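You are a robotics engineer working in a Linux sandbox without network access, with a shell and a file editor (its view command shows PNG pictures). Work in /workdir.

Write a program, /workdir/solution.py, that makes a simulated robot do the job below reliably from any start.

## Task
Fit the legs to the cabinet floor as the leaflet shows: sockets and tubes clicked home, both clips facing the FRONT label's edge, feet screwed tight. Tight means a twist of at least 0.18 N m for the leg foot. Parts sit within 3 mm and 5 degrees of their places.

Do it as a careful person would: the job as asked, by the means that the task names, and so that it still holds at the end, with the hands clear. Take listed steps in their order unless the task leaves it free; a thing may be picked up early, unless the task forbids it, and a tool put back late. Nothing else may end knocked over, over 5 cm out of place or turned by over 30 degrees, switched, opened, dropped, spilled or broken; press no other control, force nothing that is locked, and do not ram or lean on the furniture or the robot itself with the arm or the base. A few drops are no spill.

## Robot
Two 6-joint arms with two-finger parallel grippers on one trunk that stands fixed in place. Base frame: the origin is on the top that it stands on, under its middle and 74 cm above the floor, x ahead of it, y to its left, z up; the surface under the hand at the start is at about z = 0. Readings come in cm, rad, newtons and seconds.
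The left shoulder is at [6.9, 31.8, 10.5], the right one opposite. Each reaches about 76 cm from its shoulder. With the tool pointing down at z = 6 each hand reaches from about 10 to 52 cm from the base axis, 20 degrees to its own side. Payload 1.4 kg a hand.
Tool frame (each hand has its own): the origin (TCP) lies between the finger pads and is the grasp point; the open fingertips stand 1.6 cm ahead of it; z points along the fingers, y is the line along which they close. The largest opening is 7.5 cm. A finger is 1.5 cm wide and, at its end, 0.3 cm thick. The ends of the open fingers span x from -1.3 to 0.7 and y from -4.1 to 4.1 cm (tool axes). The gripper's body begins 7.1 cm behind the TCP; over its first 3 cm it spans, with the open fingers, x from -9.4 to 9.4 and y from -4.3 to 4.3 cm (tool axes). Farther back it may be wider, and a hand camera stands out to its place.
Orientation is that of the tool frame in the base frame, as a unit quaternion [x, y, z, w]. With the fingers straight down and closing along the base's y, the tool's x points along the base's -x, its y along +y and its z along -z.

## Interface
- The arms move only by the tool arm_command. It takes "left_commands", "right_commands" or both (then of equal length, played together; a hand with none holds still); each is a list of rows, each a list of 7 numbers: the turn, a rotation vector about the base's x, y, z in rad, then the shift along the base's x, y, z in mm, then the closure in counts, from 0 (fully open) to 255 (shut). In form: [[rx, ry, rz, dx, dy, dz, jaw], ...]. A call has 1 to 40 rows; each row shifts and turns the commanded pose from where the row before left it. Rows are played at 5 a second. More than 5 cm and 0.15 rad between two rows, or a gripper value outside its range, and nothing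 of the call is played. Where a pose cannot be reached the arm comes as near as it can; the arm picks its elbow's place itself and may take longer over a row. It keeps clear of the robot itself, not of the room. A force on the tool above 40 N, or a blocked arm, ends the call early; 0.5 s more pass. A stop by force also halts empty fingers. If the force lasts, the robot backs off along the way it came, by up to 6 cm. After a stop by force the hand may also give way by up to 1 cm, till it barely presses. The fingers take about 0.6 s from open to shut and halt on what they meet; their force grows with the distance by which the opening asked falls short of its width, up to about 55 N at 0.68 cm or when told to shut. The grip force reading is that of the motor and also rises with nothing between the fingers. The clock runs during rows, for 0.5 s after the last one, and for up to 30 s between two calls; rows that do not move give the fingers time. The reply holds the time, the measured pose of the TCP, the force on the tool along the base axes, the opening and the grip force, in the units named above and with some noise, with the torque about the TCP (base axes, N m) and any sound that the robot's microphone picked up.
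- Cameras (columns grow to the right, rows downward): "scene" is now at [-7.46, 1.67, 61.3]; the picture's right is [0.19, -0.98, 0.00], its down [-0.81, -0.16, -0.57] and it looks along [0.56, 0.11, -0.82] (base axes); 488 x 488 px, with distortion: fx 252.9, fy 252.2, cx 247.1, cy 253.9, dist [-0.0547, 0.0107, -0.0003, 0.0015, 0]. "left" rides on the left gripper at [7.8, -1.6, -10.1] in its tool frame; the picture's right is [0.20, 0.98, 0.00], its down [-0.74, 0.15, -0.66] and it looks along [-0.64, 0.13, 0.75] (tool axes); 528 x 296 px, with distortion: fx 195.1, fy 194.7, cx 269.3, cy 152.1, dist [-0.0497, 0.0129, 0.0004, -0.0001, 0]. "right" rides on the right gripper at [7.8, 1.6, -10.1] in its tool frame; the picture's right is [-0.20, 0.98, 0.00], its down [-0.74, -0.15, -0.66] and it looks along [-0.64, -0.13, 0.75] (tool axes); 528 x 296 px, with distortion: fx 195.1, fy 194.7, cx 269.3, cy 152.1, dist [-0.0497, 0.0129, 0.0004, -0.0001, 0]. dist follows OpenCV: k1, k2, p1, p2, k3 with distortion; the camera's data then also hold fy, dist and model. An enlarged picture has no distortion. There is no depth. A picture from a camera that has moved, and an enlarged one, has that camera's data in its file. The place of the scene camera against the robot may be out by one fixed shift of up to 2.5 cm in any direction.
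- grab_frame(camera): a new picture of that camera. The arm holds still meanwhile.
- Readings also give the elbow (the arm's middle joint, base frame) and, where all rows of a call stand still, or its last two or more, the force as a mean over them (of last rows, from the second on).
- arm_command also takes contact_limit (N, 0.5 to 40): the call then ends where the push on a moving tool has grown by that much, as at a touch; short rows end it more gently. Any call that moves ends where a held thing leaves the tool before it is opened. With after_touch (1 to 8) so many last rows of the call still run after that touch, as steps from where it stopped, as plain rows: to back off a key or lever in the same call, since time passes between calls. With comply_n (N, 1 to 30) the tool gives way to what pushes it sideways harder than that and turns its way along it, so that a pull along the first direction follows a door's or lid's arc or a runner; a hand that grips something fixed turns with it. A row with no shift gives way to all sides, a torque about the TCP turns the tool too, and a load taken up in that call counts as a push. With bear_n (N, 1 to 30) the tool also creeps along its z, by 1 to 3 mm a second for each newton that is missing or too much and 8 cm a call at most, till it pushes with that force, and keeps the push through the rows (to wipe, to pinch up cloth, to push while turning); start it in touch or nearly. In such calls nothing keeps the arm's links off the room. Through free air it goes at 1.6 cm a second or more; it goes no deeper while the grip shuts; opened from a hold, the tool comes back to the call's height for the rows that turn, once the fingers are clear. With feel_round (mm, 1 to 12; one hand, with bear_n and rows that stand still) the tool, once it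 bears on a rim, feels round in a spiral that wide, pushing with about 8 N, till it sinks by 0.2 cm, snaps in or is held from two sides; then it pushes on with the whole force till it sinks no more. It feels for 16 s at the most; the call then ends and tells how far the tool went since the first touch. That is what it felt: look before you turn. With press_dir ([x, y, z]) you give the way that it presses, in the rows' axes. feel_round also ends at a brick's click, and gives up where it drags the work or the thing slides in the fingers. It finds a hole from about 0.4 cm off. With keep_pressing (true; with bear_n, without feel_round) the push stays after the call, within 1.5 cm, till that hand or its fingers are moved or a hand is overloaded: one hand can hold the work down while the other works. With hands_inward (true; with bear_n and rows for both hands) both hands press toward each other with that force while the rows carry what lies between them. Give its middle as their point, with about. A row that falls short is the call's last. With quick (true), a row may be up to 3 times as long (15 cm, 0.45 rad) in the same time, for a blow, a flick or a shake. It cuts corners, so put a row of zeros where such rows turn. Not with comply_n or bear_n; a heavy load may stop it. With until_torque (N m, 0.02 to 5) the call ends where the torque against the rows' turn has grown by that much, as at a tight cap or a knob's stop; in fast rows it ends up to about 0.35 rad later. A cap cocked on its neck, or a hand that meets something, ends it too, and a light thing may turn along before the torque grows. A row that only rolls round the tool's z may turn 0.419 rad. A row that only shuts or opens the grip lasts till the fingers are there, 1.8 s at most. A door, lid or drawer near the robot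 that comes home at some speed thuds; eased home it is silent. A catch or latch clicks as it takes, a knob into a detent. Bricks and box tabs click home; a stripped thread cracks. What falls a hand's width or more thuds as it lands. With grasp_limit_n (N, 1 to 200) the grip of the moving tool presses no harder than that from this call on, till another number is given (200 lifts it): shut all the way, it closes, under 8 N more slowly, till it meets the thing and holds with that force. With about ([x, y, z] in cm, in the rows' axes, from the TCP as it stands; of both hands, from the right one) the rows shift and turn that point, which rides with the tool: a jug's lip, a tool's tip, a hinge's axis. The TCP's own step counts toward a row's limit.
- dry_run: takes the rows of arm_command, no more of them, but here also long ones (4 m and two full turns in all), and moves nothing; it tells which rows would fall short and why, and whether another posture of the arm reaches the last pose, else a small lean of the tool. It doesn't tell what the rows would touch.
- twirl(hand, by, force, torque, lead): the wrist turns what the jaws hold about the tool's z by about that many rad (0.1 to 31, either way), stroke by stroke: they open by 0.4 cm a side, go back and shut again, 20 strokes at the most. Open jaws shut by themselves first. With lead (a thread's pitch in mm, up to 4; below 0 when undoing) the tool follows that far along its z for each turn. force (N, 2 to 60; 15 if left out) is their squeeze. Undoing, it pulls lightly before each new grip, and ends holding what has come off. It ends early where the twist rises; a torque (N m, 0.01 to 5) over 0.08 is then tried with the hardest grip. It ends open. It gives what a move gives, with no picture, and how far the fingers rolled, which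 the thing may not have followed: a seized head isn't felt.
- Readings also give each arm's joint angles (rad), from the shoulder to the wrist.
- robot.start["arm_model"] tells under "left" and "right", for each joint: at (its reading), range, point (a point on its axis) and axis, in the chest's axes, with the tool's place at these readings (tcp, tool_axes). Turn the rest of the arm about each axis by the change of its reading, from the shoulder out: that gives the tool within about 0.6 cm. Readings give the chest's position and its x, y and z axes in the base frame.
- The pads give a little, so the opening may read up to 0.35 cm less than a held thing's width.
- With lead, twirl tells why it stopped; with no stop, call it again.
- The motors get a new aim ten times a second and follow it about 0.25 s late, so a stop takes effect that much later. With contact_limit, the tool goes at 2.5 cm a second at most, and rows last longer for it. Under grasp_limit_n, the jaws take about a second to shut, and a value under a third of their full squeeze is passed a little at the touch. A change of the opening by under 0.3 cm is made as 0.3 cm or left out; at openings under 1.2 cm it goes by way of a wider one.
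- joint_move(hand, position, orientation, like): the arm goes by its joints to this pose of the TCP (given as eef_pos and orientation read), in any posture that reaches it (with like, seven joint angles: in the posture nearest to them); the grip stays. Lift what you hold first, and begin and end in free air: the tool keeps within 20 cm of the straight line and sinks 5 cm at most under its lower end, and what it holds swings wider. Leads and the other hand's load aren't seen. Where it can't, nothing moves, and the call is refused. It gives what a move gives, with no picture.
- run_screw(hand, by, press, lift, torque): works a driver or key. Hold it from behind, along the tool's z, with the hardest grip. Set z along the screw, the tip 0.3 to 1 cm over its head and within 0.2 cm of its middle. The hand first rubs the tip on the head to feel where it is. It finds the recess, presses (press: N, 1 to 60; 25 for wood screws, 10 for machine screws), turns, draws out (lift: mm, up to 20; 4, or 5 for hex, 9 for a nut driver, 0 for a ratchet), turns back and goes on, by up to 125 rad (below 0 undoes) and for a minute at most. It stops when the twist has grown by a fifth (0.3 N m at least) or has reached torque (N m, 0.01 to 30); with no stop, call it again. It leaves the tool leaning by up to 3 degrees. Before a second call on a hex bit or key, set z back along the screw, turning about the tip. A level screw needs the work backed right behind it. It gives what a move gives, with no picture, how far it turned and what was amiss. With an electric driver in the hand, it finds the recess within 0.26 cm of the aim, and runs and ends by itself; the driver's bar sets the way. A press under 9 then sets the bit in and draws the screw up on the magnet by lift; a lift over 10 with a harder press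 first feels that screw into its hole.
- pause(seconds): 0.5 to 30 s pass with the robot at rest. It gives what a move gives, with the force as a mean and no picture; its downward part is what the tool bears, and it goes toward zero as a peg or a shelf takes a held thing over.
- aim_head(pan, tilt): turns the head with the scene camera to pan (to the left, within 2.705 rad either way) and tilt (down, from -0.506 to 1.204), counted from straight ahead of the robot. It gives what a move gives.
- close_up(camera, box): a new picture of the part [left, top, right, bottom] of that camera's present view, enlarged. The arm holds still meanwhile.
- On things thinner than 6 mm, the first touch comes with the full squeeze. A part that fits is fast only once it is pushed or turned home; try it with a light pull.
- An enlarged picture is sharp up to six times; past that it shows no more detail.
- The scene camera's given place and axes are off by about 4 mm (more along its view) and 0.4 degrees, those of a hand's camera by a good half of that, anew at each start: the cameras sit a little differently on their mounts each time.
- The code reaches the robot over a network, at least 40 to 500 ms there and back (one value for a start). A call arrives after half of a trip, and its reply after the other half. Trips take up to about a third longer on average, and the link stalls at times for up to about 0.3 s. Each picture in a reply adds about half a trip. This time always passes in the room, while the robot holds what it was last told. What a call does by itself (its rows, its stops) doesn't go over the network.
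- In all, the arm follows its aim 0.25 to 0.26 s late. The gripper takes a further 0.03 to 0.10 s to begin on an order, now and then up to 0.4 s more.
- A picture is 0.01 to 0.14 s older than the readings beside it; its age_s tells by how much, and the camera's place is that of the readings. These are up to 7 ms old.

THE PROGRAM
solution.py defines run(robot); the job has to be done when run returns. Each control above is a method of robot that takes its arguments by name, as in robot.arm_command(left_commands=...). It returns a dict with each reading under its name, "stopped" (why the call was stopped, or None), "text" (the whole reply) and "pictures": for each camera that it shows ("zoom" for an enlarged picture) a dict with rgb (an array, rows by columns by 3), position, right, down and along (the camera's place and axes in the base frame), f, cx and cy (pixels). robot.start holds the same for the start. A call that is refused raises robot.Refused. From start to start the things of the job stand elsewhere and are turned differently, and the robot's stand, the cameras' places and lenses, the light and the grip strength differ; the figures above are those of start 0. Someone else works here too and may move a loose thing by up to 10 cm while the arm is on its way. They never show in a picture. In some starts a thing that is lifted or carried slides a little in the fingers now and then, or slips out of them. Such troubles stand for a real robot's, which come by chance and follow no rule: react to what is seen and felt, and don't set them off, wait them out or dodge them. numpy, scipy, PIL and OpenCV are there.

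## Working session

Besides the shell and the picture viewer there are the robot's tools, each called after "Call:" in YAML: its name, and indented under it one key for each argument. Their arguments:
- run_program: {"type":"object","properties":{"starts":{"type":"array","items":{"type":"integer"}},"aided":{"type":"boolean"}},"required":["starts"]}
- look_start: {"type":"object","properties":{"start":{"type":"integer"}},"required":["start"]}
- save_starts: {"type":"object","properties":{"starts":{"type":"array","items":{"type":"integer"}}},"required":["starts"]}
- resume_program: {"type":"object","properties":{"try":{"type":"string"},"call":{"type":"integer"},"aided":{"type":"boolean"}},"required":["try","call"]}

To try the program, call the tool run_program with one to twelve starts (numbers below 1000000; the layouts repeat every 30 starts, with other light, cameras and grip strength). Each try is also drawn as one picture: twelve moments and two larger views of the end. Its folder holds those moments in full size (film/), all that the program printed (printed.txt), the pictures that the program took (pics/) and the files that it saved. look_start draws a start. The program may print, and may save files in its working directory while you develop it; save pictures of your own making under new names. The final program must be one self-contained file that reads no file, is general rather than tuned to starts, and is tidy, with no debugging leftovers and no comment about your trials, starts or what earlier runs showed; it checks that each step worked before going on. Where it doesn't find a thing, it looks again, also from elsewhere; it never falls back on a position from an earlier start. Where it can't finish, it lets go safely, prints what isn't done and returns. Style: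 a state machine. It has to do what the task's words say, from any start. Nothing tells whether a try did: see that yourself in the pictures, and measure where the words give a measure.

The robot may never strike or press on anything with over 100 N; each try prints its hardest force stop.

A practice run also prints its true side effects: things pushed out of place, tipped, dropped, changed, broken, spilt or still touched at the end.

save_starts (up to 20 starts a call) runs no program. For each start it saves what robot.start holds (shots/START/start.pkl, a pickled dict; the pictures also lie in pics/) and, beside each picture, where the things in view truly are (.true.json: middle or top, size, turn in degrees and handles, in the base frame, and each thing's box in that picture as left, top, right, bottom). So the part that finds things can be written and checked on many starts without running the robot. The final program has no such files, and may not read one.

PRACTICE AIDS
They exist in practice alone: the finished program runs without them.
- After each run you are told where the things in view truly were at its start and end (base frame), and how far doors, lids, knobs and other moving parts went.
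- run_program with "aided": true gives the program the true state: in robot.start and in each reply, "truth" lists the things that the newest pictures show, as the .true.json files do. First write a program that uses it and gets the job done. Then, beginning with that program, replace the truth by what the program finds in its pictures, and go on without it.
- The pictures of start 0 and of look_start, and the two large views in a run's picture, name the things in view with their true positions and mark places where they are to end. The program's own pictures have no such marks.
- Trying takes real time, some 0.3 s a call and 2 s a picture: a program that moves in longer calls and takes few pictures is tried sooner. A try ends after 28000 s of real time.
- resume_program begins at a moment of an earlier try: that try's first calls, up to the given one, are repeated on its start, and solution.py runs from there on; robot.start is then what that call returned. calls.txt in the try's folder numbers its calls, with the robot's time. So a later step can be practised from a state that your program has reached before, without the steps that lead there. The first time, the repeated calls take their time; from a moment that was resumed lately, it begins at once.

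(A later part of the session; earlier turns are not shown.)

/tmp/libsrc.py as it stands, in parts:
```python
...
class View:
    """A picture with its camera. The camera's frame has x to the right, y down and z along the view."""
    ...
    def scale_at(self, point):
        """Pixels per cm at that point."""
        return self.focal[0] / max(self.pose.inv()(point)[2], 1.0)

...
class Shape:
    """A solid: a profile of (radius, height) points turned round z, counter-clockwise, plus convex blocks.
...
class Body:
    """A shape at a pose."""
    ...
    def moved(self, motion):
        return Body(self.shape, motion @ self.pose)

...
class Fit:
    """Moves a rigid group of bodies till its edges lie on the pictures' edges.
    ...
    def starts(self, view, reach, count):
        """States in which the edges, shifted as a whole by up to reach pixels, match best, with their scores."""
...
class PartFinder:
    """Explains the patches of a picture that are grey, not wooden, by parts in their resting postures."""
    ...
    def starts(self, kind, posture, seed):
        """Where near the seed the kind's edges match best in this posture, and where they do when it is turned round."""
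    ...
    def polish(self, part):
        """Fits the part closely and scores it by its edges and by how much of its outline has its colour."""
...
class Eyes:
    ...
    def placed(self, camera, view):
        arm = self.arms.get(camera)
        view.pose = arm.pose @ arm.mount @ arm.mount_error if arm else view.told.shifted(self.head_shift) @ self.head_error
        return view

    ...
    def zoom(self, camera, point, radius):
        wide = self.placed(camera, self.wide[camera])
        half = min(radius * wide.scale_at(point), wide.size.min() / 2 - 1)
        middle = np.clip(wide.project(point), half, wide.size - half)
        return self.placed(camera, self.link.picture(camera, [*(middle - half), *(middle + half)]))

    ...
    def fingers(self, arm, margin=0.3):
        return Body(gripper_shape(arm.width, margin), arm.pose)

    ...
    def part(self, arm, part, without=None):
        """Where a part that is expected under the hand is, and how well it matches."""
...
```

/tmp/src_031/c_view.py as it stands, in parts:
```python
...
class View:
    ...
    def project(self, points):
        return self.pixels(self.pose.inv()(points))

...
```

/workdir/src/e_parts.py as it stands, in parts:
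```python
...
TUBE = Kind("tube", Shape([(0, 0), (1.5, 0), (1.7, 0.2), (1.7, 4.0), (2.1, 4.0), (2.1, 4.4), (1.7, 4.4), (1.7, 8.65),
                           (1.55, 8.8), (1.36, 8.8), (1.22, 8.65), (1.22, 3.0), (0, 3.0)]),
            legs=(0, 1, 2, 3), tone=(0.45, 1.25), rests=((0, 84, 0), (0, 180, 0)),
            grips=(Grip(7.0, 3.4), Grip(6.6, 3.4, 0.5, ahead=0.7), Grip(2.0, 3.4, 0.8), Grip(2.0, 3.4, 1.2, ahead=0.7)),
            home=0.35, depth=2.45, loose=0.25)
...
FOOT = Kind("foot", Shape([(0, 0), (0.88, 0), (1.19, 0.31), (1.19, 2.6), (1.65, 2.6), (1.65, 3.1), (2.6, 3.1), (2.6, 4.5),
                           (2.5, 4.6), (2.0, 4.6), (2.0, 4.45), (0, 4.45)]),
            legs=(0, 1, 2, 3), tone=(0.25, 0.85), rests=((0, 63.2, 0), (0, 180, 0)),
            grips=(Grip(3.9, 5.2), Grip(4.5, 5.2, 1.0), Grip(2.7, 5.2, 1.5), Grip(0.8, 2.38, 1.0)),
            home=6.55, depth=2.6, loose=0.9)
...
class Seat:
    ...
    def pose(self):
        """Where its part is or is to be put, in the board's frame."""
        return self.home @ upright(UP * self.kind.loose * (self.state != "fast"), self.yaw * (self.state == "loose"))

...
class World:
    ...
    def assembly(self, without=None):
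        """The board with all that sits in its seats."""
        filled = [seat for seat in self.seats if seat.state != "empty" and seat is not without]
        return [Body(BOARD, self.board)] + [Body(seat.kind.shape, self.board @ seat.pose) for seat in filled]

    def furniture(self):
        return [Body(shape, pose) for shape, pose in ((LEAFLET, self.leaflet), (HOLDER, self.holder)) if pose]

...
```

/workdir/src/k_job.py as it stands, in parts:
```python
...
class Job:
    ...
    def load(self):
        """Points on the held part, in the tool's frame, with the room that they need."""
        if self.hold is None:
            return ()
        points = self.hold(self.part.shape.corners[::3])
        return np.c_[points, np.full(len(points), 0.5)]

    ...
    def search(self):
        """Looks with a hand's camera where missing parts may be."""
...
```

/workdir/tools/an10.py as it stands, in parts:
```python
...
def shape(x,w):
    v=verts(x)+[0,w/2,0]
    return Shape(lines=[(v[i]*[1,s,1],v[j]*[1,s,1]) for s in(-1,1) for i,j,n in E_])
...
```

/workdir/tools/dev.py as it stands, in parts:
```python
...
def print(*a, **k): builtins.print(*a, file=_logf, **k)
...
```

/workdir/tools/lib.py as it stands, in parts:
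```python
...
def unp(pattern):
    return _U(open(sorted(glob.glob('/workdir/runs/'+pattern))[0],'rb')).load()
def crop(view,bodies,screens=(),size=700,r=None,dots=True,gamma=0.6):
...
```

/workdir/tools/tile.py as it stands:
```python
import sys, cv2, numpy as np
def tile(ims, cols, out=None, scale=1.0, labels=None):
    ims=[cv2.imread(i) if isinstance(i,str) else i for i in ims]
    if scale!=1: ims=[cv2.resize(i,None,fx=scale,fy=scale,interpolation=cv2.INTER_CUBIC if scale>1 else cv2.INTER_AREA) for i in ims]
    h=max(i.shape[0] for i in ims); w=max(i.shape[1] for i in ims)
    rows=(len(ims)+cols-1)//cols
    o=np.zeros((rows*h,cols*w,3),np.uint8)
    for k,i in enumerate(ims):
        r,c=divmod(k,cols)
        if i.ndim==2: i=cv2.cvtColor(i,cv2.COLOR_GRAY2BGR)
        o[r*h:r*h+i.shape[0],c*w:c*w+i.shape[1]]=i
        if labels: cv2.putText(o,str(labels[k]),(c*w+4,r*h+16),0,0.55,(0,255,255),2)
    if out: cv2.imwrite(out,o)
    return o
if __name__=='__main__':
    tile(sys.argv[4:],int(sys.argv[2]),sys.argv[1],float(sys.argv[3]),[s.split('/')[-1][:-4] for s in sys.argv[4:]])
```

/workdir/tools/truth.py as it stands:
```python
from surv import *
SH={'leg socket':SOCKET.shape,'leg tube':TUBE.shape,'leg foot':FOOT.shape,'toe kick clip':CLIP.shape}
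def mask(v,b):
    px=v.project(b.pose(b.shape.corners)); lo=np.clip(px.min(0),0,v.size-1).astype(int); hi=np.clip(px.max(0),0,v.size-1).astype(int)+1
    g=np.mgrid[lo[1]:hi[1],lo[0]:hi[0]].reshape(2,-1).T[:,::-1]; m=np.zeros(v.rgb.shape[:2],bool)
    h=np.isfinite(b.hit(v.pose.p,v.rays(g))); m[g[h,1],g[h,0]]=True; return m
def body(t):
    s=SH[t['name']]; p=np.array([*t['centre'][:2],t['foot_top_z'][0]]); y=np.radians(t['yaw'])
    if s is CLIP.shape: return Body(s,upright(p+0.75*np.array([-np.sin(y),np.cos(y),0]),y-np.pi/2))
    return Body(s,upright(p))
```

```bash
cd /workdir && grep "(5)\|Setback\|grip\|Done" runs/050_start45/log.txt | cut -c1-160; sed -n '/^\[510\]/,+14p' runs/047_start44/log.txt | cut -c1-420; grep -n "foot', " runs/047_start44/log.txt | head -3 | cut -c1-900
```

```text
     seated m0.75 n394 [ 0.2  0.2 -0.3 -0.  -0.  -0.3] (5) f002
     seated m0.77 n412 [-0.4 -0.3  0.2  0.1 -0.   4.5] (5) f005
Setback: the front right clip has not stayed home
     grip F[-1.9, 0.1, 0.4] M[0.05, -0.05, -0.04] w5.15
     seated m0.75 n394 [ 0.2  0.2 -0.4 -0.  -0.1 -0.3] (5) f008
     seated m0.76 n405 [-0.4 -0.4  0.3  0.2  0.   0.1] (5) f011
Done: all four legs are fitted.
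[510] t=777 PICK right the front left foot at [ 48.  -62.    2.3] tilt 0 grasp 28 w5.2 tool 28 stand None
     part m0.21 n291 [15.9  3.3  8.1 -0.3 -0.  -0. ] (1) f074
     part m0.45 n253 [  6.8 -17.2  11.2  -0.1   0.9   0.3] (1) f075
Setback: the foot is no longer at [ 48.  -62.    2.3]
[516] t=787 RECOVER 
      truth [('floor', 32.0, -9.0, 1.1, 0), ('clip', 23.7, -23.5, 7.7, 0), ('clip', 23.7, 5.5, 7.7, 0), ('socket', 24.5, -23.5, 3.0, 0), ('tube', 24.5, 5.5, 6.8, 0), ('foot', 16.5, -53.1, 2.3, 0), ('socket', 24.5, 5.5, 3.0, 0), ('tube', 40.0, 5.5, 6.8, 0), ('foot', 40.0, 5.5, 10.9, 0), ('socket', 40.0, -23.5, 3.0, 0), ('tube', 24.5, -23.5, 6.8, 0), ('foot', 44.7, -43.8, 2.3, 0), ('socket', 40.0, 5.5, 3.0, 0), ('tube'
[518] t=791 SURVEY 
[544] t=811 TAKE_STOCK 
     board [32.32 -9.26  2.  ] -0.004 leaflet [50.75 -9.29  0.  ] holder [ 34.75 -48.55   2.2 ]
      [('foot', 16.6, -52.9, 0, 0.65), ('foot', 44.7, -44.0, 0, 0.62)] cpu 14.8
[544] t=811 SEARCH 
     board [32.32 -9.26  2.  ] -0.004 leaflet [50.75 -9.29  0.  ] holder [ 34.75 -48.55   2.2 ]
      [('foot', 16.6, -52.9, 0, 0.65), ('foot', 44.7, -44.0, 0, 0.62)] cpu 0.9
[548] t=833 SEARCH 
     board [32.32 -9.26  2.  ] -0.004 leaflet [50.75 -9.29  0.  ] holder [ 34.75 -48.55   2.2 ]
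26:      [('clip', 47.9, 19.3, 0, 0.84), ('clip', 46.8, 31.6, 0, 0.81), ('tube', 39.8, -36.3, 0, 0.79), ('tube', 20.8, -35.9, 0, 0.79), ('tube', 46.7, -35.1, 0, 0.78), ('tube', 31.5, -37.9, 84, 0.75), ('socket', 17.0, 19.8, 0, 0.74), ('socket', 36.0, 31.3, 0, 0.73), ('socket', 33.6, 19.0, 0, 0.71), ('socket', 25.6, 30.4, 0, 0.71), ('foot', 16.6, -52.9, 0, 0.66), ('foot', 54.6, -48.2, 0, 0.63), ('foot', 48.1, -62.0, 0, 0.63), ('foot', 44.8, -43.9, 0, 0.61)] cpu 19.7
115:      truth [('floor', 32.0, -9.0, 1.1, 0), ('clip', 47.4, 19.8, 0.9, 0), ('clip', 46.2, 32.0, 0.9, 0), ('socket', 24.5, -23.5, 3.0, 0), ('tube', 20.6, -35.8, 4.4, 0), ('foot', 16.5, -53.1, 2.3, 0), ('socket', 24.5, 5.5, 3.0, 0), ('tube', 29.1, -4.9, 4.1, 84), ('foot', 54.5, -48.1, 2.3, 0), ('socket', 40.0, -23.5, 3.0, 0), ('tube', 39.7, -36.1, 4.4, 0), ('foot', 44.7, -43.8, 2.3, 0), ('socket', 40.0, 5.5, 3.0, 0), ('tube', 46.6, -34.9, 4.4, 0), ('foot', 48.1, -62.0, 2.3, 0), ('leaflet', 59.8, -9.0, 13.3, 0)]
119:      [('clip', 47.9, 19.3, 0, 0.84), ('clip', 46.7, 31.6, 0, 0.82), ('tube', 39.8, -36.3, 0, 0.79), ('tube', 20.8, -35.9, 0, 0.79), ('tube', 28.4, -4.8, 84, 0.78), ('tube', 46.8, -35.1, 0, 0.76), ('foot', 48.0, -62.0, 0, 0.64), ('foot', 54.6, -48.2, 0, 0.63), ('foot', 16.5, -52.9, 0, 0.63), ('foot', 44.7, -44.0, 0, 0.61)] cpu 12.2
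```

```bash
cd /workdir && grep -n "truth" runs/047_start44/log.txt | python3 -c "
import sys,re
for l in sys.stdin:
    print(l.split(':')[0],[x for x in re.findall(r\"\('foot', [^)]*\)\",l) if '10.9' not in x])" | head -8; grep -n "^\[" runs/047_start44/log.txt | sed -n '60,86p' | cut -c1-130; python3 -c "
import cv2,numpy as np,glob
r='runs/047_start44/'
a=cv2.imread(r+'f074_part.png');b=cv2.imread(r+'f075_part.png')
fs=sorted(glob.glob(r+'pics/51[0-9]*.png'));print(fs)
ims=[a,b]+[cv2.imread(f) for f in fs if 'right' in f][:2]
ims+= [np.zeros_like(a)]*(4-len(ims))
cv2.imwrite('/tmp/a.png',np.vstack([np.hstack(ims[:2]),np.hstack(ims[2:4])]))"
```

```text
115 ["('foot', 16.5, -53.1, 2.3, 0)", "('foot', 54.5, -48.1, 2.3, 0)", "('foot', 44.7, -43.8, 2.3, 0)", "('foot', 48.1, -62.0, 2.3, 0)"]
171 ["('foot', 16.5, -53.1, 2.3, 0)", "('foot', 54.5, -48.1, 2.3, 0)", "('foot', 44.7, -43.8, 2.3, 0)", "('foot', 48.1, -62.0, 2.3, 0)"]
307 ["('foot', 16.5, -53.1, 2.3, 0)", "('foot', 44.7, -43.8, 2.3, 0)", "('foot', 55.4, -63.1, 2.0, 62)"]
443 ["('foot', 55.4, -63.1, 2.0, 62)"]
492 ["('foot', 55.4, -63.1, 2.0, 62)"]
541 ["('foot', 55.4, -63.1, 2.0, 62)"]
590 ["('foot', 55.4, -63.1, 2.0, 62)"]
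639 ["('foot', 55.4, -63.1, 2.0, 62)"]
212:[366] t=539 INSERT true off [ 1. -2. 44.] thought [-0.1 -0.8 30.5] yaw -162.0
216:[375] t=550 REGRIP the front right tube
222:[382] t=561 PRESS 
228:[388] t=569 PICK left the front left clip at [46.7 31.6  0.9] tilt 0 grasp 10 w4.4 tool 10 stand None
233:[398] t=586 CARRY 
234:[399] t=590 ALIGN 
237:[403] t=593 INSERT true off [-2. -3. 62.] thought [ 0.3 -1.  54.3] yaw -88.0
240:[409] t=600 SET_CLIP 
245:[416] t=606 PICK left the front right clip at [47.9 19.3  0.9] tilt 0 grasp 44 w5.9 tool 44 stand None
250:[422] t=617 CARRY 
251:[423] t=622 ALIGN 
254:[427] t=625 INSERT true off [-4.  0. 52.] thought [-0.7  0.1 55.3] yaw -91.0
257:[433] t=632 SET_CLIP 
262:[440] t=638 PICK right the back left foot at [ 54.6 -48.2   2.3] tilt 0 grasp 28 w5.2 tool 28 stand None
267:[448] t=658 CARRY 
268:[449] t=663 ALIGN 
271:[453] t=667 INSERT true off [-1.  0. 55.] thought [-0.1 -0.2 26.6] yaw 29.0
275:[462] t=677 SCREW the back left foot
302:[510] t=777 PICK right the front left foot at [ 48.  -62.    2.3] tilt 0 grasp 28 w5.2 tool 28 stand None
306:[516] t=787 RECOVER 
308:[518] t=791 SURVEY 
309:[544] t=811 TAKE_STOCK 
312:[544] t=811 SEARCH 
315:[548] t=833 SEARCH 
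318:[550] t=838 SEARCH 
321:[552] t=842 SEARCH 
324:[557] t=855 PICK right the front left foot at [ 44.7 -44.    2.3] tilt 0 grasp 20 w5.2 tool 20 stand None
[]
```

View /tmp/a.png

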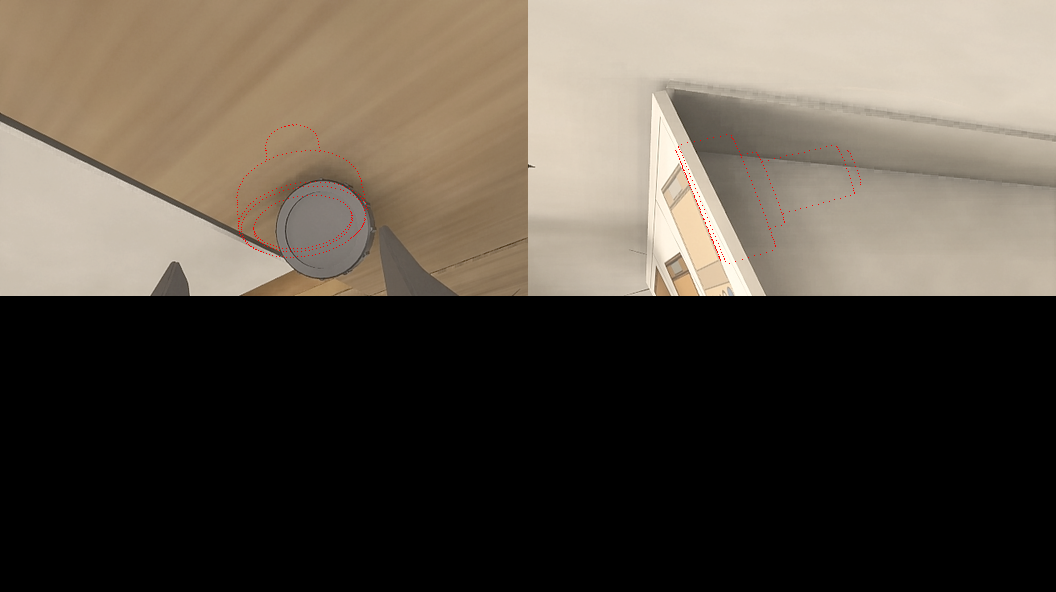

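```bash
cd /workdir && sed -n '436,520p' runs/047_start44/calls.txt | cut -c1-110 | grep -v "arm_command" | head -50; ls runs/047_start44/pics | wc -l; ls runs/047_start44/pics | sed -n '600,606p'; cat runs/047_start44/pics/$(ls runs/047_start44/pics | grep json | sed -n 300p) | head -c 600
```

```text
438 637.9 s grab_frame
439 638.0 s close_up
440 639.7 s close_up
443 650.9 s close_up
450 663.0 s close_up
451 663.2 s grab_frame
452 663.4 s close_up
465 687.3 s grab_frame
466 687.4 s close_up
467 688.8 s close_up
502 769.9 s joint_move
508 776.7 s grab_frame
509 776.9 s close_up
510 777.8 s close_up
513 787.0 s close_up
514 787.2 s grab_frame
515 787.7 s close_up
516 788.3 s close_up
519 792.9 s joint_move
520 793.9 s joint_move
832
680_zoom.png
690_zoom.json
690_zoom.png
691_right.json
691_right.png
692_zoom.json
692_zoom.png
{"position": [13.5, -43.69, 17.03], "right": [0.9509, 0.3033, 0.0616], "down": [0.1511, -0.6287, 0.7628], "along": [0.2701, -0.7161, -0.6437], "f": 418.3, "cx": 270.3, "cy": 274.6, "age_s": 0.047}
```

```bash
cd /workdir && python3 - <<'E'
import cv2,numpy as np,glob,json
r='runs/047_start44/'
# which pictures hold the spot
L=[]
for f in sorted(glob.glob(r+'pics/*.json'),key=lambda f:int(f.split('/')[-1].split('_')[0])):
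    n=int(f.split('/')[-1].split('_')[0])
    if not 330<n<640: continue
    d=json.load(open(f)); im=cv2.imread(f[:-4]+'png')
    p=np.array([51.5,-62.5,2])-d['position']; z=p@d['along']
    if z<3: continue
    u=d['cx']+d['f']*(p@d['right'])/z; v=d['cy']+d['f']*(p@d['down'])/z
    if 0<u<im.shape[1] and 0<v<im.shape[0]:
        k=120/ (9*d['f']/z); M=np.array([[k,0,120-k*u],[0,k,120-k*v]]); c=cv2.warpAffine(im,M,(240,240)); cv2.putText(c,f.split('/')[-1][:-5],(3,14),0,0.5,(0,0,255)); L.append(c)
print(len(L)); L=L[:15]; L+=[0*L[0]]*(-len(L)%5)
cv2.imwrite('/tmp/a.png',np.vstack([np.hstack(L[i:i+5]) for i in range(0,len(L),5)]))
E
```

```text
25
```

View /tmp/a.png

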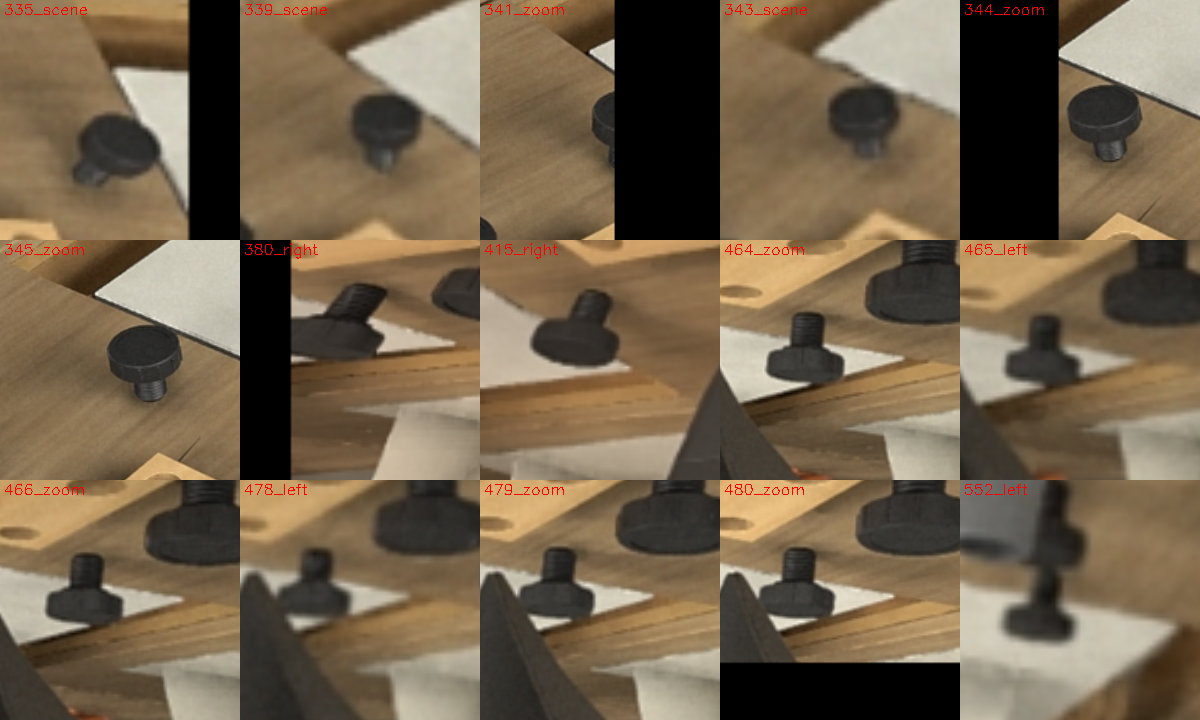

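```bash
cd /workdir && python3 - <<'E'
import cv2,numpy as np,glob,json
r='runs/047_start44/'
L=[]
for f in sorted(glob.glob(r+'pics/*.json'),key=lambda f:int(f.split('/')[-1].split('_')[0])):
    n=int(f.split('/')[-1].split('_')[0])
    if not 552<n<700: continue
    d=json.load(open(f)); im=cv2.imread(f[:-4]+'png')
    p=np.array([52.5,-62.5,2])-d['position']; z=p@d['along']
    if z<3: continue
    u=d['cx']+d['f']*(p@d['right'])/z; v=d['cy']+d['f']*(p@d['down'])/z
    if 0<u<im.shape[1] and 0<v<im.shape[0]:
        k=120/ (11*d['f']/z); M=np.array([[k,0,120-k*u],[0,k,120-k*v]]); c=cv2.warpAffine(im,M,(240,240)); cv2.putText(c,f.split('/')[-1][:-5],(3,14),0,0.5,(0,0,255)); L.append(c)
print(len(L)); L=L[:15]; L+=[0*L[0]]*(-len(L)%5)
cv2.imwrite('/tmp/a.png',np.vstack([np.hstack(L[i:i+5]) for i in range(0,len(L),5)]))
E
```

```text
12
```

View /tmp/a.png

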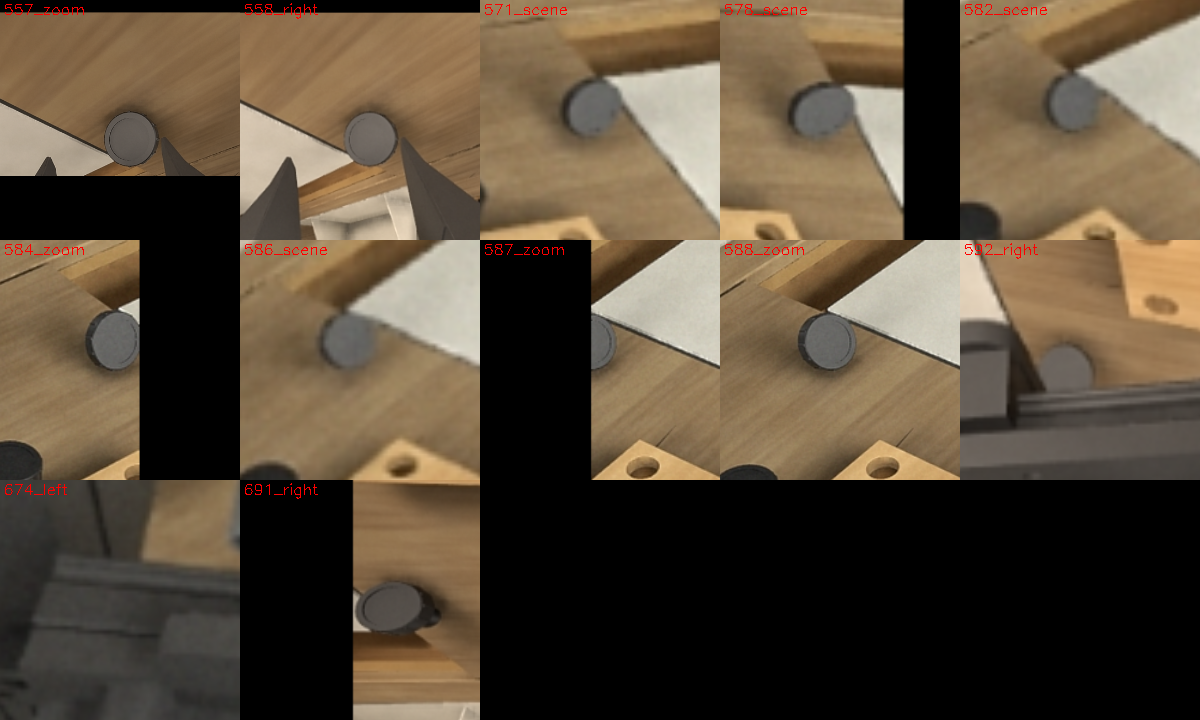

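```bash
cd /workdir/tools && cat src 2>/dev/null; cat ../src/c_view.py | sed -n 1,60p; cat > t39.py <<'E'
from lib import *
name,job=unp('047_start44/stock0544.pkl')
w=job.world
tiles=[(s,job.eyes.placed('scene',v)) for s,v in job.tiles]
spot,view=tiles[-1]; print(spot)
screens=w.assembly()+w.furniture()+job.robot_in_survey
pf=PartFinder(view,w,screens,[],spot)
px=pf.view.project(np.array([55.4,-63.1,2.6])).round().astype(int)
near=tuple(slice(c-8,c+9) for c in px[::-1])
print(px,pf.open[near].mean(),pf.grey[near].mean(),np.median(pf.tone[near]),pf.searched[near].mean(),pf.hidden[near].mean(), pf.view.wood)
for rank in range(3):
    for p in pf.starts(FOOT,FOOT.postures[rank],px):
        pf.polish(p); print(rank,p.middle,p.pose.axis,p.score)
E
python3 t39.py
```

```text
# ---------------------------------------------------------------- pictures

CLEAR_EDGE = 2.5


class View:
    """A picture with its camera. The camera's frame has x to the right, y down and z along the view."""

    def __init__(self, picture):
        self.rgb = np.asarray(picture["rgb"])
        self.size = np.array(self.rgb.shape[1::-1])
        u, _, vt = np.linalg.svd(np.array([picture[k] for k in ("right", "down", "along")], float).T)
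        self.told = Pose(u @ vt, picture["position"])
        self.pose = self.told
        self.focal = np.array([picture["f"], picture.get("fy", picture["f"])], float)
        self.centre = np.array([picture["cx"], picture["cy"]], float)
        self.dist = np.array(picture.get("dist", np.zeros(5)), float)

    def distort(self, xy):
        k1, k2, p1, p2, k3 = self.dist
        x, y = xy[..., 0], xy[..., 1]
        rr = np.minimum(x * x + y * y, 4.0)
        gain = 1 + rr * (k1 + rr * (k2 + rr * k3))
        return np.stack([x * gain + 2 * p1 * x * y + p2 * (rr + 2 * x * x),
                         y * gain + p1 * (rr + 2 * y * y) + 2 * p2 * x * y], -1)

    def pixels(self, local):
        """Pixels of points that are given in the camera's frame."""
        return self.distort(local[..., :2] / np.maximum(local[..., 2:], 0.1)) * self.focal + self.centre

    def project(self, points):
        return self.pixels(self.pose.inv()(points))

    def rays(self, pixels):
        seen = (np.asarray(pixels, float) - self.centre) / self.focal
        xy = seen
        for _ in range(8 if self.dist.any() else 0):
            xy = xy + seen - self.distort(xy)
        return unit(np.concatenate([xy, np.ones_like(xy[..., :1])], -1)) @ self.pose.R.T

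    def on_level(self, pixels, height):
        rays = self.rays(pixels)
        return self.pose.p + rays * ((height - self.pose.p[2]) / np.minimum(rays[..., 2:], -1e-3))

    def holds(self, pixels, margin=0.0):
        return ((pixels >= margin) & (pixels <= self.size - 1 - margin)).all(-1)

    def scale_at(self, point):
        """Pixels per cm at that point."""
        return self.focal[0] / max(self.pose.inv()(point)[2], 1.0)

    @cached_property
    def tones(self):
        """The picture, smoothed, with the dark tones spread."""
        return cv2.GaussianBlur(255 * (self.rgb.astype(np.float32) / 255) ** 0.7, (0, 0), 0.8)

    @cached_property
    def colours(self):
        """For each pixel its warmth (red against blue), its greenness and its brightness."""
[ 48.  -57.5   2. ]
[194 160] 1.0 1.0 0.9351476 1.0 0.0 [  0.49    0.129 118.967]
0 [ 53.056 -62.125   2.294] [-0.  0.  1.] 0.0
1 [ 55.086 -64.075   1.967] [-0.599  0.662  0.451] 0.0
1 [ 55.224 -63.938   1.962] [-0.669  0.591  0.451] 0.0
1 [ 53.496 -63.166   1.96 ] [ 0.84  -0.303  0.451] 0.0
2 [ 54.333 -63.309   2.311] [-0. -0. -1.] 0.0
```

```bash
cd /workdir && cat tools/tfind.py; python3 -c "
import cv2,numpy as np,glob
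ims=[cv2.imread(f) for f in ['runs/047_start70/f054_part.png','runs/047_start70/f055_part.png']]
cv2.imwrite('/tmp/a.png',np.hstack(ims))"; sed -n '/^\[407\]/,+8p' runs/047_start70/log.txt | cut -c1-200;  sed -n '/^\[326\]/,+8p' runs/047_start99/log.txt | cut -c1-200; sed -n '/^\[421\]/,+3p' runs/047_start48/log.txt | cut -c1-200
```

```text
from truth import *
K=kins(); NM={'leg socket':SOCKET,'leg tube':TUBE,'leg foot':FOOT,'toe kick clip':CLIP}
def judge(parts,T):
    out=[]
    for p in parts:
        t=min([t for t in T if t['name'] in NM],key=lambda t:np.linalg.norm(p.middle-t['centre'])); d=np.linalg.norm(p.middle-t['centre']); tilt=np.degrees(np.arccos(np.clip(p.pose.axis[2],-1,1)))
        ok=NM[t['name']] is p.kind and d<1.6 and abs(tilt-t['tilt'])<10
        if ok and p.kind is CLIP: ok=abs(wrap(p.pose.yaw-np.radians(t['yaw']-90)))<.15
        if ok: t['seen']=max(t.get('seen',0),p.score)
        out.append('%s%s %.2f/%.1f'%('' if ok else '**',p.kind.name[0],p.score,d)+('' if ok else ' %s tilt %d'%(p.middle.round(),tilt)))
    return ', '.join(out)+' missed '+str([(t['name'],t['centre'],t['tilt']) for t in T if t['name'] in NM and 'seen' not in t])
if __name__=='__main__':
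  for s in [int(a) for a in sys.argv[1:]] or (0,2,3,10,12,15,17,18):
    V,T,board,f=load(s); W=World(); t0=time.time()
    wides=[v for t,v,e in V if t=='wide']; W.board=board
    W.holder=find_holder(wides); W.leaflet=find_leaflet(V[1][1],board); e=V[-1][2]
    robot=POLE[:2]+[b for h in HANDS for b in arm_base(K[h])+arm_links(K[h],K[h].from_reading(e['read'][h+'_joint angles']))]+[Body(gripper_shape(7.5,.5),readpose(e,h)) for h in HANDS]
    spots=[np.array([x,board.p[1]+dy,2]) for dy in (-20,20,-56,56) for x in (14,48)]
    t0=time.time(); parts=find_parts(list(zip(spots,[v for t,v,e in V if t=='tile'])),W,W.assembly()+W.furniture()+robot)
    print(s,'%.0fs'%(time.time()-t0),judge(parts,T),flush=True)
[407] t=641 PICK right the front right tube at [ 34.1 -40.1   2.1] tilt 84 grasp 90 w3.4 tool 6 stand [ 34.38 -12.     3.67]
     part m0.41 n273 [-11.2   6.3   0.2  -0.4   0.  -17.6] (1) f054
Setback: the tube is no longer at [ 34.1 -40.1   2.1]
[411] t=650 RECOVER 
      truth [('floor', 32.0, -9.0, 1.1, 0), ('clip', 54.1, 17.5, 0.9, 0), ('clip', 45.5, 20.9, 0.9, 0), ('socket', 24.5, -23.5, 3.0, 0), ('tube', 40.0, -23.5, 6.8, 0), ('foot', 13.5, -20.0, 2.0, 63), 
[413] t=656 SURVEY 
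[436] t=677 TAKE_STOCK 
     board [32.02 -8.39  2.  ] 0.019 leaflet [51.52 -7.96 -0.  ] holder [ 35.23 -47.87   2.2 ]
      [('clip', 45.1, 21.6, 0, 0.8), ('clip', 53.7, 18.3, 0, 0.79), ('foot', 14.3, -42.2, 0, 0.7), ('foot', 13.7, -19.7, 63, 0.66), ('foot', 54.6, -48.0, 0, 0.63), ('foot', 16.2, -54.1, 0, 0.62)] cpu 
[326] t=437 TAKE_STOCK 
     board [ 32.34 -14.53   2.  ] -0.022 leaflet [ 51.75 -13.49   0.  ] holder [ 59.28 -27.62   2.2 ]
      [('clip', 46.5, 13.4, 0, 0.85), ('clip', 56.7, 18.1, 0, 0.81), ('foot', 44.9, -52.3, 0, 0.69), ('foot', 13.8, -38.8, 0, 0.68), ('foot', 45.4, -62.7, 0, 0.65), ('tube', 37.9, -52.0, 84, 0.63), ('
[326] t=437 PICK right the front right tube at [ 37.9 -52.    2.1] tilt 84 grasp 52 w3.4 tool 32 stand None
     part m0.32 n242 [-12.7  16.3  12.   -0.3   0.2   1.5] (1) f044
Setback: the tube is no longer at [ 37.9 -52.    2.1]
[332] t=461 RECOVER 
      truth [('floor', 32.0, -14.0, 1.1, 0), ('clip', 45.4, 14.1, 0.9, 0), ('socket', 40.0, -28.5, 3.0, 0), ('tube', 40.0, -28.5, 6.8, 0), ('foot', 13.7, -38.9, 2.3, 0), ('socket', 24.5, 0.5, 3.0, 0),
[334] t=466 SURVEY 
[421] t=644 SHIFT 
Setback: no hand can take the tube at [ 46.6 -29.2   2.1]
[421] t=644 RECOVER 
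      truth [('floor', 32.0, -19.0, 1.1, 0), ('clip', 49.8, 8.7, 0.9, 0), ('socket', 40.0, -33.5, 3.0, 0), ('tube', 40.1, -33.7, 10.2, 0), ('foot', 57.1, -65.7, 2.3, 0), ('socket', 40.0, -4.5, 3.0, 0)
```

View /tmp/a.png

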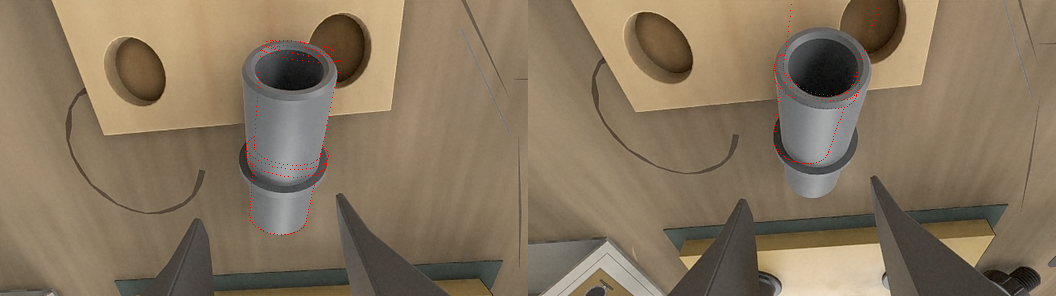

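```bash
cd /workdir && sed -n '/^\[3[0-3][0-9]\] .* PICK/,/^\[39[0-9]\]/p' runs/047_start42/log.txt | cut -c1-190 | head -64
```

```text
(no output)
```

```bash
cd /workdir && n=$(grep -n "^\[355\]" runs/047_start42/log.txt | cut -d: -f1); sed -n "$((n-12)),$((n+26))p" runs/047_start42/log.txt | cut -c1-170; grep -n "PUT_BACK" -A12 runs/047_start42/log.txt | cut -c1-330
```

```text
[341] t=483 TAKE_STOCK 
     board [32.62 21.47  2.  ] 0.006 leaflet [51.6  22.27  0.  ] holder [ 35.3  -17.88   2.2 ]
      [('clip', 56.9, 48.5, 0, 0.8), ('tube', 51.8, -5.7, 0, 0.78), ('foot', 14.1, -16.8, 0, 0.77), ('clip', 46.4, 62.7, 0, 0.75), ('foot', 10.7, -1.1, 0, 0.74), ('tube',
[341] t=483 PICK right the back right tube at [30.7 19.4  4.1] tilt 84 grasp 44 w3.4 tool 40 stand None
     part m0.81 n282 [-6.1 -1.2  2.1  0.5 -0.   0.1] (1) f047
     settle [-0.1 -0.2  0.2  0.1 -0.2  0. ]
     settle [-0.5 -0.2 -0.9 -0.1  0.   0.1]
     grip F[-0.4, -1.6, 2.8] M[-0.07, 0.08, -0.03] w3.32
[350] t=506 CARRY 
[351] t=511 ALIGN 
     held m0.72 n202 [ 0.3  3.6 -0.7  0.3  0.1  0.2] (1) f048
     site m0.85 n364 [-2.3 -3.8  4.2 -0.1  0.4  0.3] (1) f049 o0.97/147
[355] t=514 INSERT true off [-2.  3. 42.] thought [-1.9  1.1 31.6] yaw 107.0
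     bear (4.0,) [ 0.6  0.5  6.7 -0.2 -1.  -0. ] F[-0.3, 4.1, 11.0] M[0.03, 0.34, 0.08] w3.32
     enter False [ 0.6  0.5 21.2 -0.2 -1.  -0. ] F[-0.3, 4.1, 11.0] M[0.03, 0.34, 0.08] w3.32
     bear (4.0,) [ 0.5  0.9  6.5 -0.1 -1.3 -0. ] F[-1.5, 5.8, 13.4] M[0.06, 0.41, 0.05] w3.32
     enter False [ 0.5  0.9 21.  -0.1 -1.3 -0. ] F[-1.5, 5.8, 13.4] M[0.06, 0.41, 0.05] w3.32
     bear (4.0,) [ 1.7  0.5  6.2 -0.2 -1.4 -0.2] F[-1.0, 5.2, 11.4] M[0.05, 0.42, 0.11] w3.28
     enter False [ 1.7  0.5 20.7 -0.2 -1.4 -0.2] F[-1.0, 5.2, 11.4] M[0.05, 0.42, 0.11] w3.28
     bear (4.0,) [ 0.3  1.8  7.7 -0.  -1.9 -0. ] F[-1.1, 6.6, 12.0] M[0.06, 0.22, -0.01] w3.28
     enter False [ 0.3  1.8 22.2 -0.  -1.9 -0. ] F[-1.1, 6.6, 12.0] M[0.06, 0.22, -0.01] w3.28
     bear (4.0,) [ 0.3 -0.1  6.6 -0.7 -1.3  0. ] F[-0.1, 1.8, 10.4] M[-0.16, 0.31, 0.05] w3.28
     enter False [ 0.3 -0.1 21.1 -0.7 -1.3  0. ] F[-0.1, 1.8, 10.4] M[-0.16, 0.31, 0.05] w3.28
     bear (4.0,) [ 1.4  0.3  7.7  0.6 -1.2 -0.3] F[-2.2, -3.3, 7.4] M[0.15, 0.02, 0.06] w3.28
     enter False [ 1.4  0.3 22.2  0.6 -1.2 -0.3] F[-2.2, -3.3, 7.4] M[0.15, 0.02, 0.06] w3.28
     bear (4.0,) [ 1.6 -0.   5.2 -0.2 -1.4 -0.2] F[-1.3, 0.7, 9.5] M[0.13, 0.13, 0.03] w3.28
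     enter False [ 1.6 -0.  19.7 -0.2 -1.4 -0.2] F[-1.3, 0.7, 9.5] M[0.13, 0.13, 0.03] w3.28
Setback: the back right tube did not go in
[402] t=565 RECOVER 
      truth [('floor', 32.0, 21.0, 1.1, 0), ('clip', 56.3, 48.0, 0.9, 0), ('clip', 45.9, 62.2, 0.9, 0), ('socket', 24.5, 35.5, 3.0, 0), ('tube', 24.5, 35.5, 6.8, 0), ('fo
[403] t=567 CARRY 
[404] t=575 ALIGN 
     held m0.66 n215 [ 0.4 -0.9  2.6  0.5 -1.3  0.5] (1) f050
     site m0.83 n458 [ 0.8 -1.6 -1.6 -0.1 -0.1  0.5] (1) f051 o0.97/190
[408] t=578 INSERT true off [-3. -3. 44.] thought [-2.2 -2.4 28.1] yaw -134.0
     bear (4.0,) [-1.1  1.4  5.6  1.3  0.6  0.2] F[-0.4, 0.2, 10.0] M[-0.31, 0.06, 0.03] w3.28
     enter False [-1.1  1.4 20.1  1.3  0.6  0.2] F[-0.4, 0.2, 10.0] M[-0.31, 0.06, 0.03] w3.28
     bear (4.0,) [-1.1  0.5  6.3  1.4 -0.2  0.5] F[1.5, -0.8, 11.0] M[-0.35, -0.08, -0.02] w3.28
     enter False [-1.1  0.5 20.8  1.4 -0.2  0.5] F[1.5, -0.8, 11.0] M[-0.35, -0.08, -0.02] w3.28
261:[505] t=692 PUT_BACK 
262-     exert (0.0,) [-0.2  0.6  0.2  0.1 -0.1  0.1] F[0.3, 0.0, -0.2] M[0.01, -0.04, 0.01] w3.28
263-      truth [('floor', 32.0, 21.0, 1.1, 0), ('clip', 56.3, 48.0, 0.9, 0), ('clip', 45.9, 62.2, 0.9, 0), ('socket', 24.5, 35.5, 3.0, 0), ('tube', 24.5, 35.5, 6.8, 0), ('foot', 36.8, -32.3, 2.3, 0), ('socket', 24.5, 6.5, 3.0, 0), ('tube', 40.0, 35.5, 6.8, 0), ('foot', 54.1, -16.6, 2.3, 0), ('socket', 40.0, 35.5, 3.0, 0), ('tub
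264-[513] t=707 SURVEY 
265-[536] t=726 TAKE_STOCK 
266-     board [32.63 21.47  2.  ] 0.006 leaflet [51.59 22.28  0.  ] holder [ 35.3  -17.85   2.2 ]
267-      [('clip', 56.9, 48.5, 0, 0.8), ('tube', 51.8, -5.7, 0, 0.8), ('foot', 14.1, -16.8, 0, 0.75), ('clip', 46.4, 62.7, 0, 0.74), ('tube', 31.7, 20.3, 84, 0.74), ('foot', 10.7, -1.0, 0, 0.73), ('foot', 54.7, -16.0, 0, 0.67), ('foot', 37.5, -31.7, 0, 0.64)] cpu 8.5
268-[536] t=726 PICK right the back right tube at [51.8 -5.7  4.4] tilt 0 grasp 28 w3.4 tool 28 stand None
269-     part m0.82 n290 [-0.7 -1.1 -3.3 -0.1 -0.2 -0. ] (1) f057
270-     settle [-0.  -3.2 -0.2 -0.3  0.  -0.5]
271-     settle [-0.4 -0.8 -1.1  0.   0.3 -0.1]
272-     grip F[-2.6, -0.6, 1.0] M[-0.09, -0.02, 0.01] w3.28
273-[546] t=749 CARRY 
```

```bash
cd /workdir && python3 -c "
import cv2,numpy as np,glob
r='runs/047_start42/'
g=lambda n:cv2.imread(r+n+'.png')
cv2.imwrite('/tmp/a.png',np.vstack([np.hstack([g('f047_part'),g('f048_held')]),g('f049_site')]))"; grep -A1 "^\[402\]" runs/047_start42/log.txt | grep -o "('tube[^)]*)\|('socket[^)]*)" | tr '\n' ' '
```

```text
('socket', 24.5, 35.5, 3.0, 0) ('tube', 24.5, 35.5, 6.8, 0) ('socket', 24.5, 6.5, 3.0, 0) ('tube', 40.0, 35.5, 6.8, 0) ('socket', 40.0, 35.5, 3.0, 0) ('tube', 39.8, 6.8, 10.9, 3) ('socket', 40.0, 6.5, 3.0, 0) ('tube', 51.1, -6.3, 4.4, 0) 
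```

View /tmp/a.png

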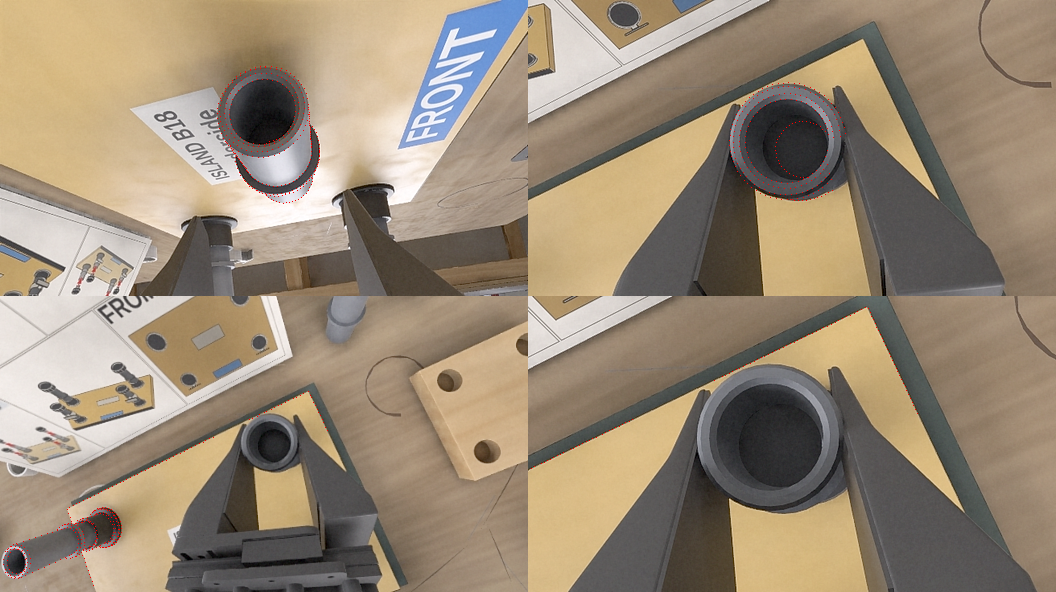

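```bash
cd /workdir && python3 -c "
import cv2,numpy as np,glob
r='runs/047_start42/'
ims=[]
for n in ['f048_held','f050_held','f052_held']:
    a=cv2.imread(r+n+'.png')[60:230,175:345]; a=(255*(a/255.)**0.6).astype(np.uint8); ims.append(cv2.resize(a,None,fx=2.6,fy=2.6,interpolation=cv2.INTER_CUBIC))
cv2.imwrite('/tmp/a.png',np.hstack(ims))"; grep "held\|site\|INSERT" runs/047_start42/log.txt | sed -n '/\[355\]/,+9p' | cut -c1-120
```

```text
[355] t=514 INSERT true off [-2.  3. 42.] thought [-1.9  1.1 31.6] yaw 107.0
     held m0.66 n215 [ 0.4 -0.9  2.6  0.5 -1.3  0.5] (1) f050
     site m0.83 n458 [ 0.8 -1.6 -1.6 -0.1 -0.1  0.5] (1) f051 o0.97/190
[408] t=578 INSERT true off [-3. -3. 44.] thought [-2.2 -2.4 28.1] yaw -134.0
     held m0.63 n223 [ 0.  -0.1  0.3 -0.1 -2.  -0.1] (1) f052
     site m0.84 n436 [-0.2 -0.  -0.9 -0.  -0.2  0.6] (1) f053 o0.98/188
     held m0.63 n225 [-0.1 -0.   0.1 -0.1  0.  -0.1] (1) f054
     site m0.82 n514 [ 0.5 -1.9 -1.3 -0.2  0.1  0.3] (1) f055 o0.97/199
[461] t=634 INSERT true off [ 0. -3. 28.] thought [ 0.1 -0.6 28.7] yaw -133.0
     held m0.82 n278 [  1.1   0.3  -1.4  -0.1 -15.2  -1.1] (2) f056
```

View /tmp/a.png

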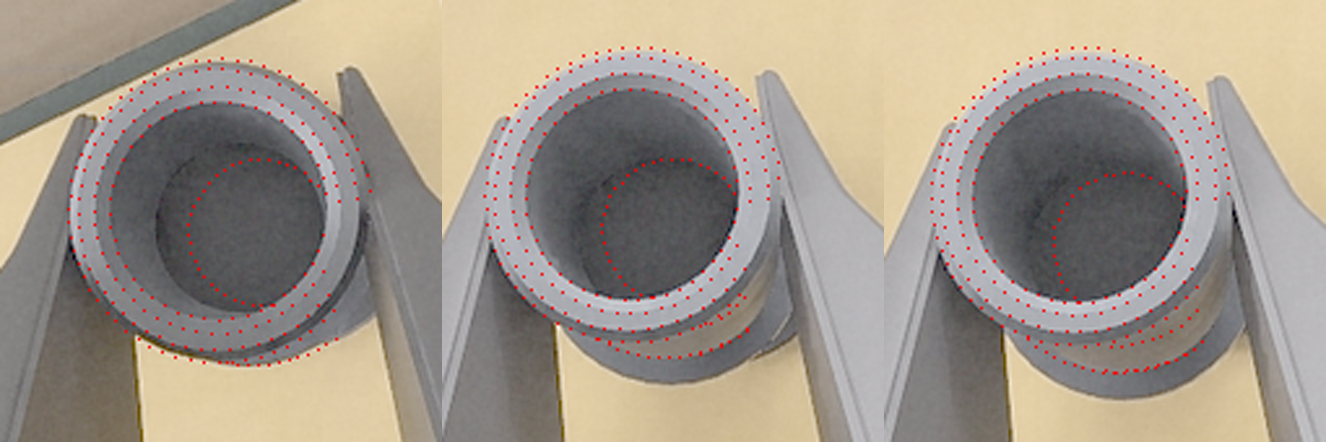

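```bash
cd /workdir/tools && cat > t40.py <<'E'
from lib import *
def pic(run,call_t=None,n=None):
    f='/workdir/runs/%s/pics/%s'%(run,n); d=json.load(open(f+'.json')); d['rgb']=cv2.imread(f+'.png')[...,::-1].copy(); return View(d)
def find_pic(run,overlay):
    o=cv2.imread('/workdir/runs/%s/%s.png'%(run,overlay))[::4,::4].astype(int); best=(1e9,)
    for f in glob.glob('/workdir/runs/%s/pics/*zoom.png'%run):
        a=cv2.imread(f)
        if a.shape[0]==o.shape[0]*4 and a.shape[1]==o.shape[1]*4: best=min(best,(np.abs(255*(a[::4,::4]/255.)**.7-o).mean(),f))
    return pic(run,n=best[1].split('/')[-1][:-4])
if __name__=='__main__':
  ims=[]
  for ov,st in (('f048_held','s0351'),('f050_held','s0404')):
    v=find_pic('047_start42',ov); name,job=unp('047_start42/%s.pkl'%st); job.eyes.placed(job.arm.side,v); arm=job.arm
    for fl in (3,4,5,5.5,5.8,6.0,6.2,6.5,7):
        pr=TUBE.shape.profile.copy(); pr[-2:,1]=fl; sh=Shape(pr); part=Body(sh,arm.pose@job.hold)
        fit=Fit([v],[part],arm.pose,[1.5,.3,1.5,.02,.3,.06],[job.eyes.fingers(arm,.15)])
        fit.search(2.2*v.scale_at(part.middle),[[0,0,0,0,l,0] for l in np.arange(-.6,.61,.06)],count=8,reaches=(12,8,5,3,2))
        print(ov,fl,round(fit.match,2),fit.count,(fit.state*[10,10,10,57,57,57]).round(1))
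        if fl==6: ims.append(crop(v,[part.moved(fit.motion)],size=450,r=100))
  cv2.imwrite('/tmp/a.png',np.hstack(ims))
E
ls ../runs/047_start42 | grep "s03[45]\|s040"; python3 t40.py
```

```text
s0341.pkl
s0350.pkl
s0351.pkl
s0355.pkl
s0402.pkl
s0403.pkl
s0404.pkl
s0408.pkl
f048_held 3 0.71 201 [ 0.2  3.5 -0.6  0.1  0.1  1.1]
f048_held 4 0.73 203 [ 0.2  3.4 -0.5  0.2  0.2  1.4]
f048_held 5 0.75 207 [ 0.2  3.2 -0.5  0.3  0.2  2.6]
f048_held 5.5 0.8 208 [ 0.1  3.1 -0.4  0.4  0.   2.9]
f048_held 5.8 0.77 204 [ 0.1  3.3 -0.5  0.2 -0.1  1.7]
f048_held 6.0 0.76 204 [ 0.2  3.5 -0.6  0.1 -0.2  0.9]
f048_held 6.2 0.75 203 [ 0.3  3.6 -0.7  0.1  0.   0.4]
f048_held 6.5 0.74 204 [ 0.4  3.6 -0.6  0.1  0.4  0.3]
f048_held 7 0.73 205 [ 0.2  3.3 -0.5  0.2  0.2  1.7]
f050_held 3 0.75 227 [-0.1 -0.7  0.9  0.1 -6.6  0.9]
f050_held 4 0.74 228 [-0.1 -0.7  0.9  0.1 -6.7  0.8]
f050_held 5 0.74 229 [-0.1 -0.7  0.9  0.1 -6.7  0.8]
f050_held 5.5 0.77 229 [-0.1 -0.7  1.   0.1 -6.7  0.9]
f050_held 5.8 0.74 229 [-0.1 -0.7  0.9  0.1 -6.7  0.8]
f050_held 6.0 0.74 229 [-0.1 -0.7  0.9  0.1 -6.7  0.9]
f050_held 6.2 0.75 230 [-0.1 -0.7  0.9  0.1 -6.6  0.9]
f050_held 6.5 0.75 230 [-0.1 -0.7  0.9  0.1 -6.7  0.8]
f050_held 7 0.74 230 [-0.1 -0.7  0.9  0.1 -6.7  0.9]
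```

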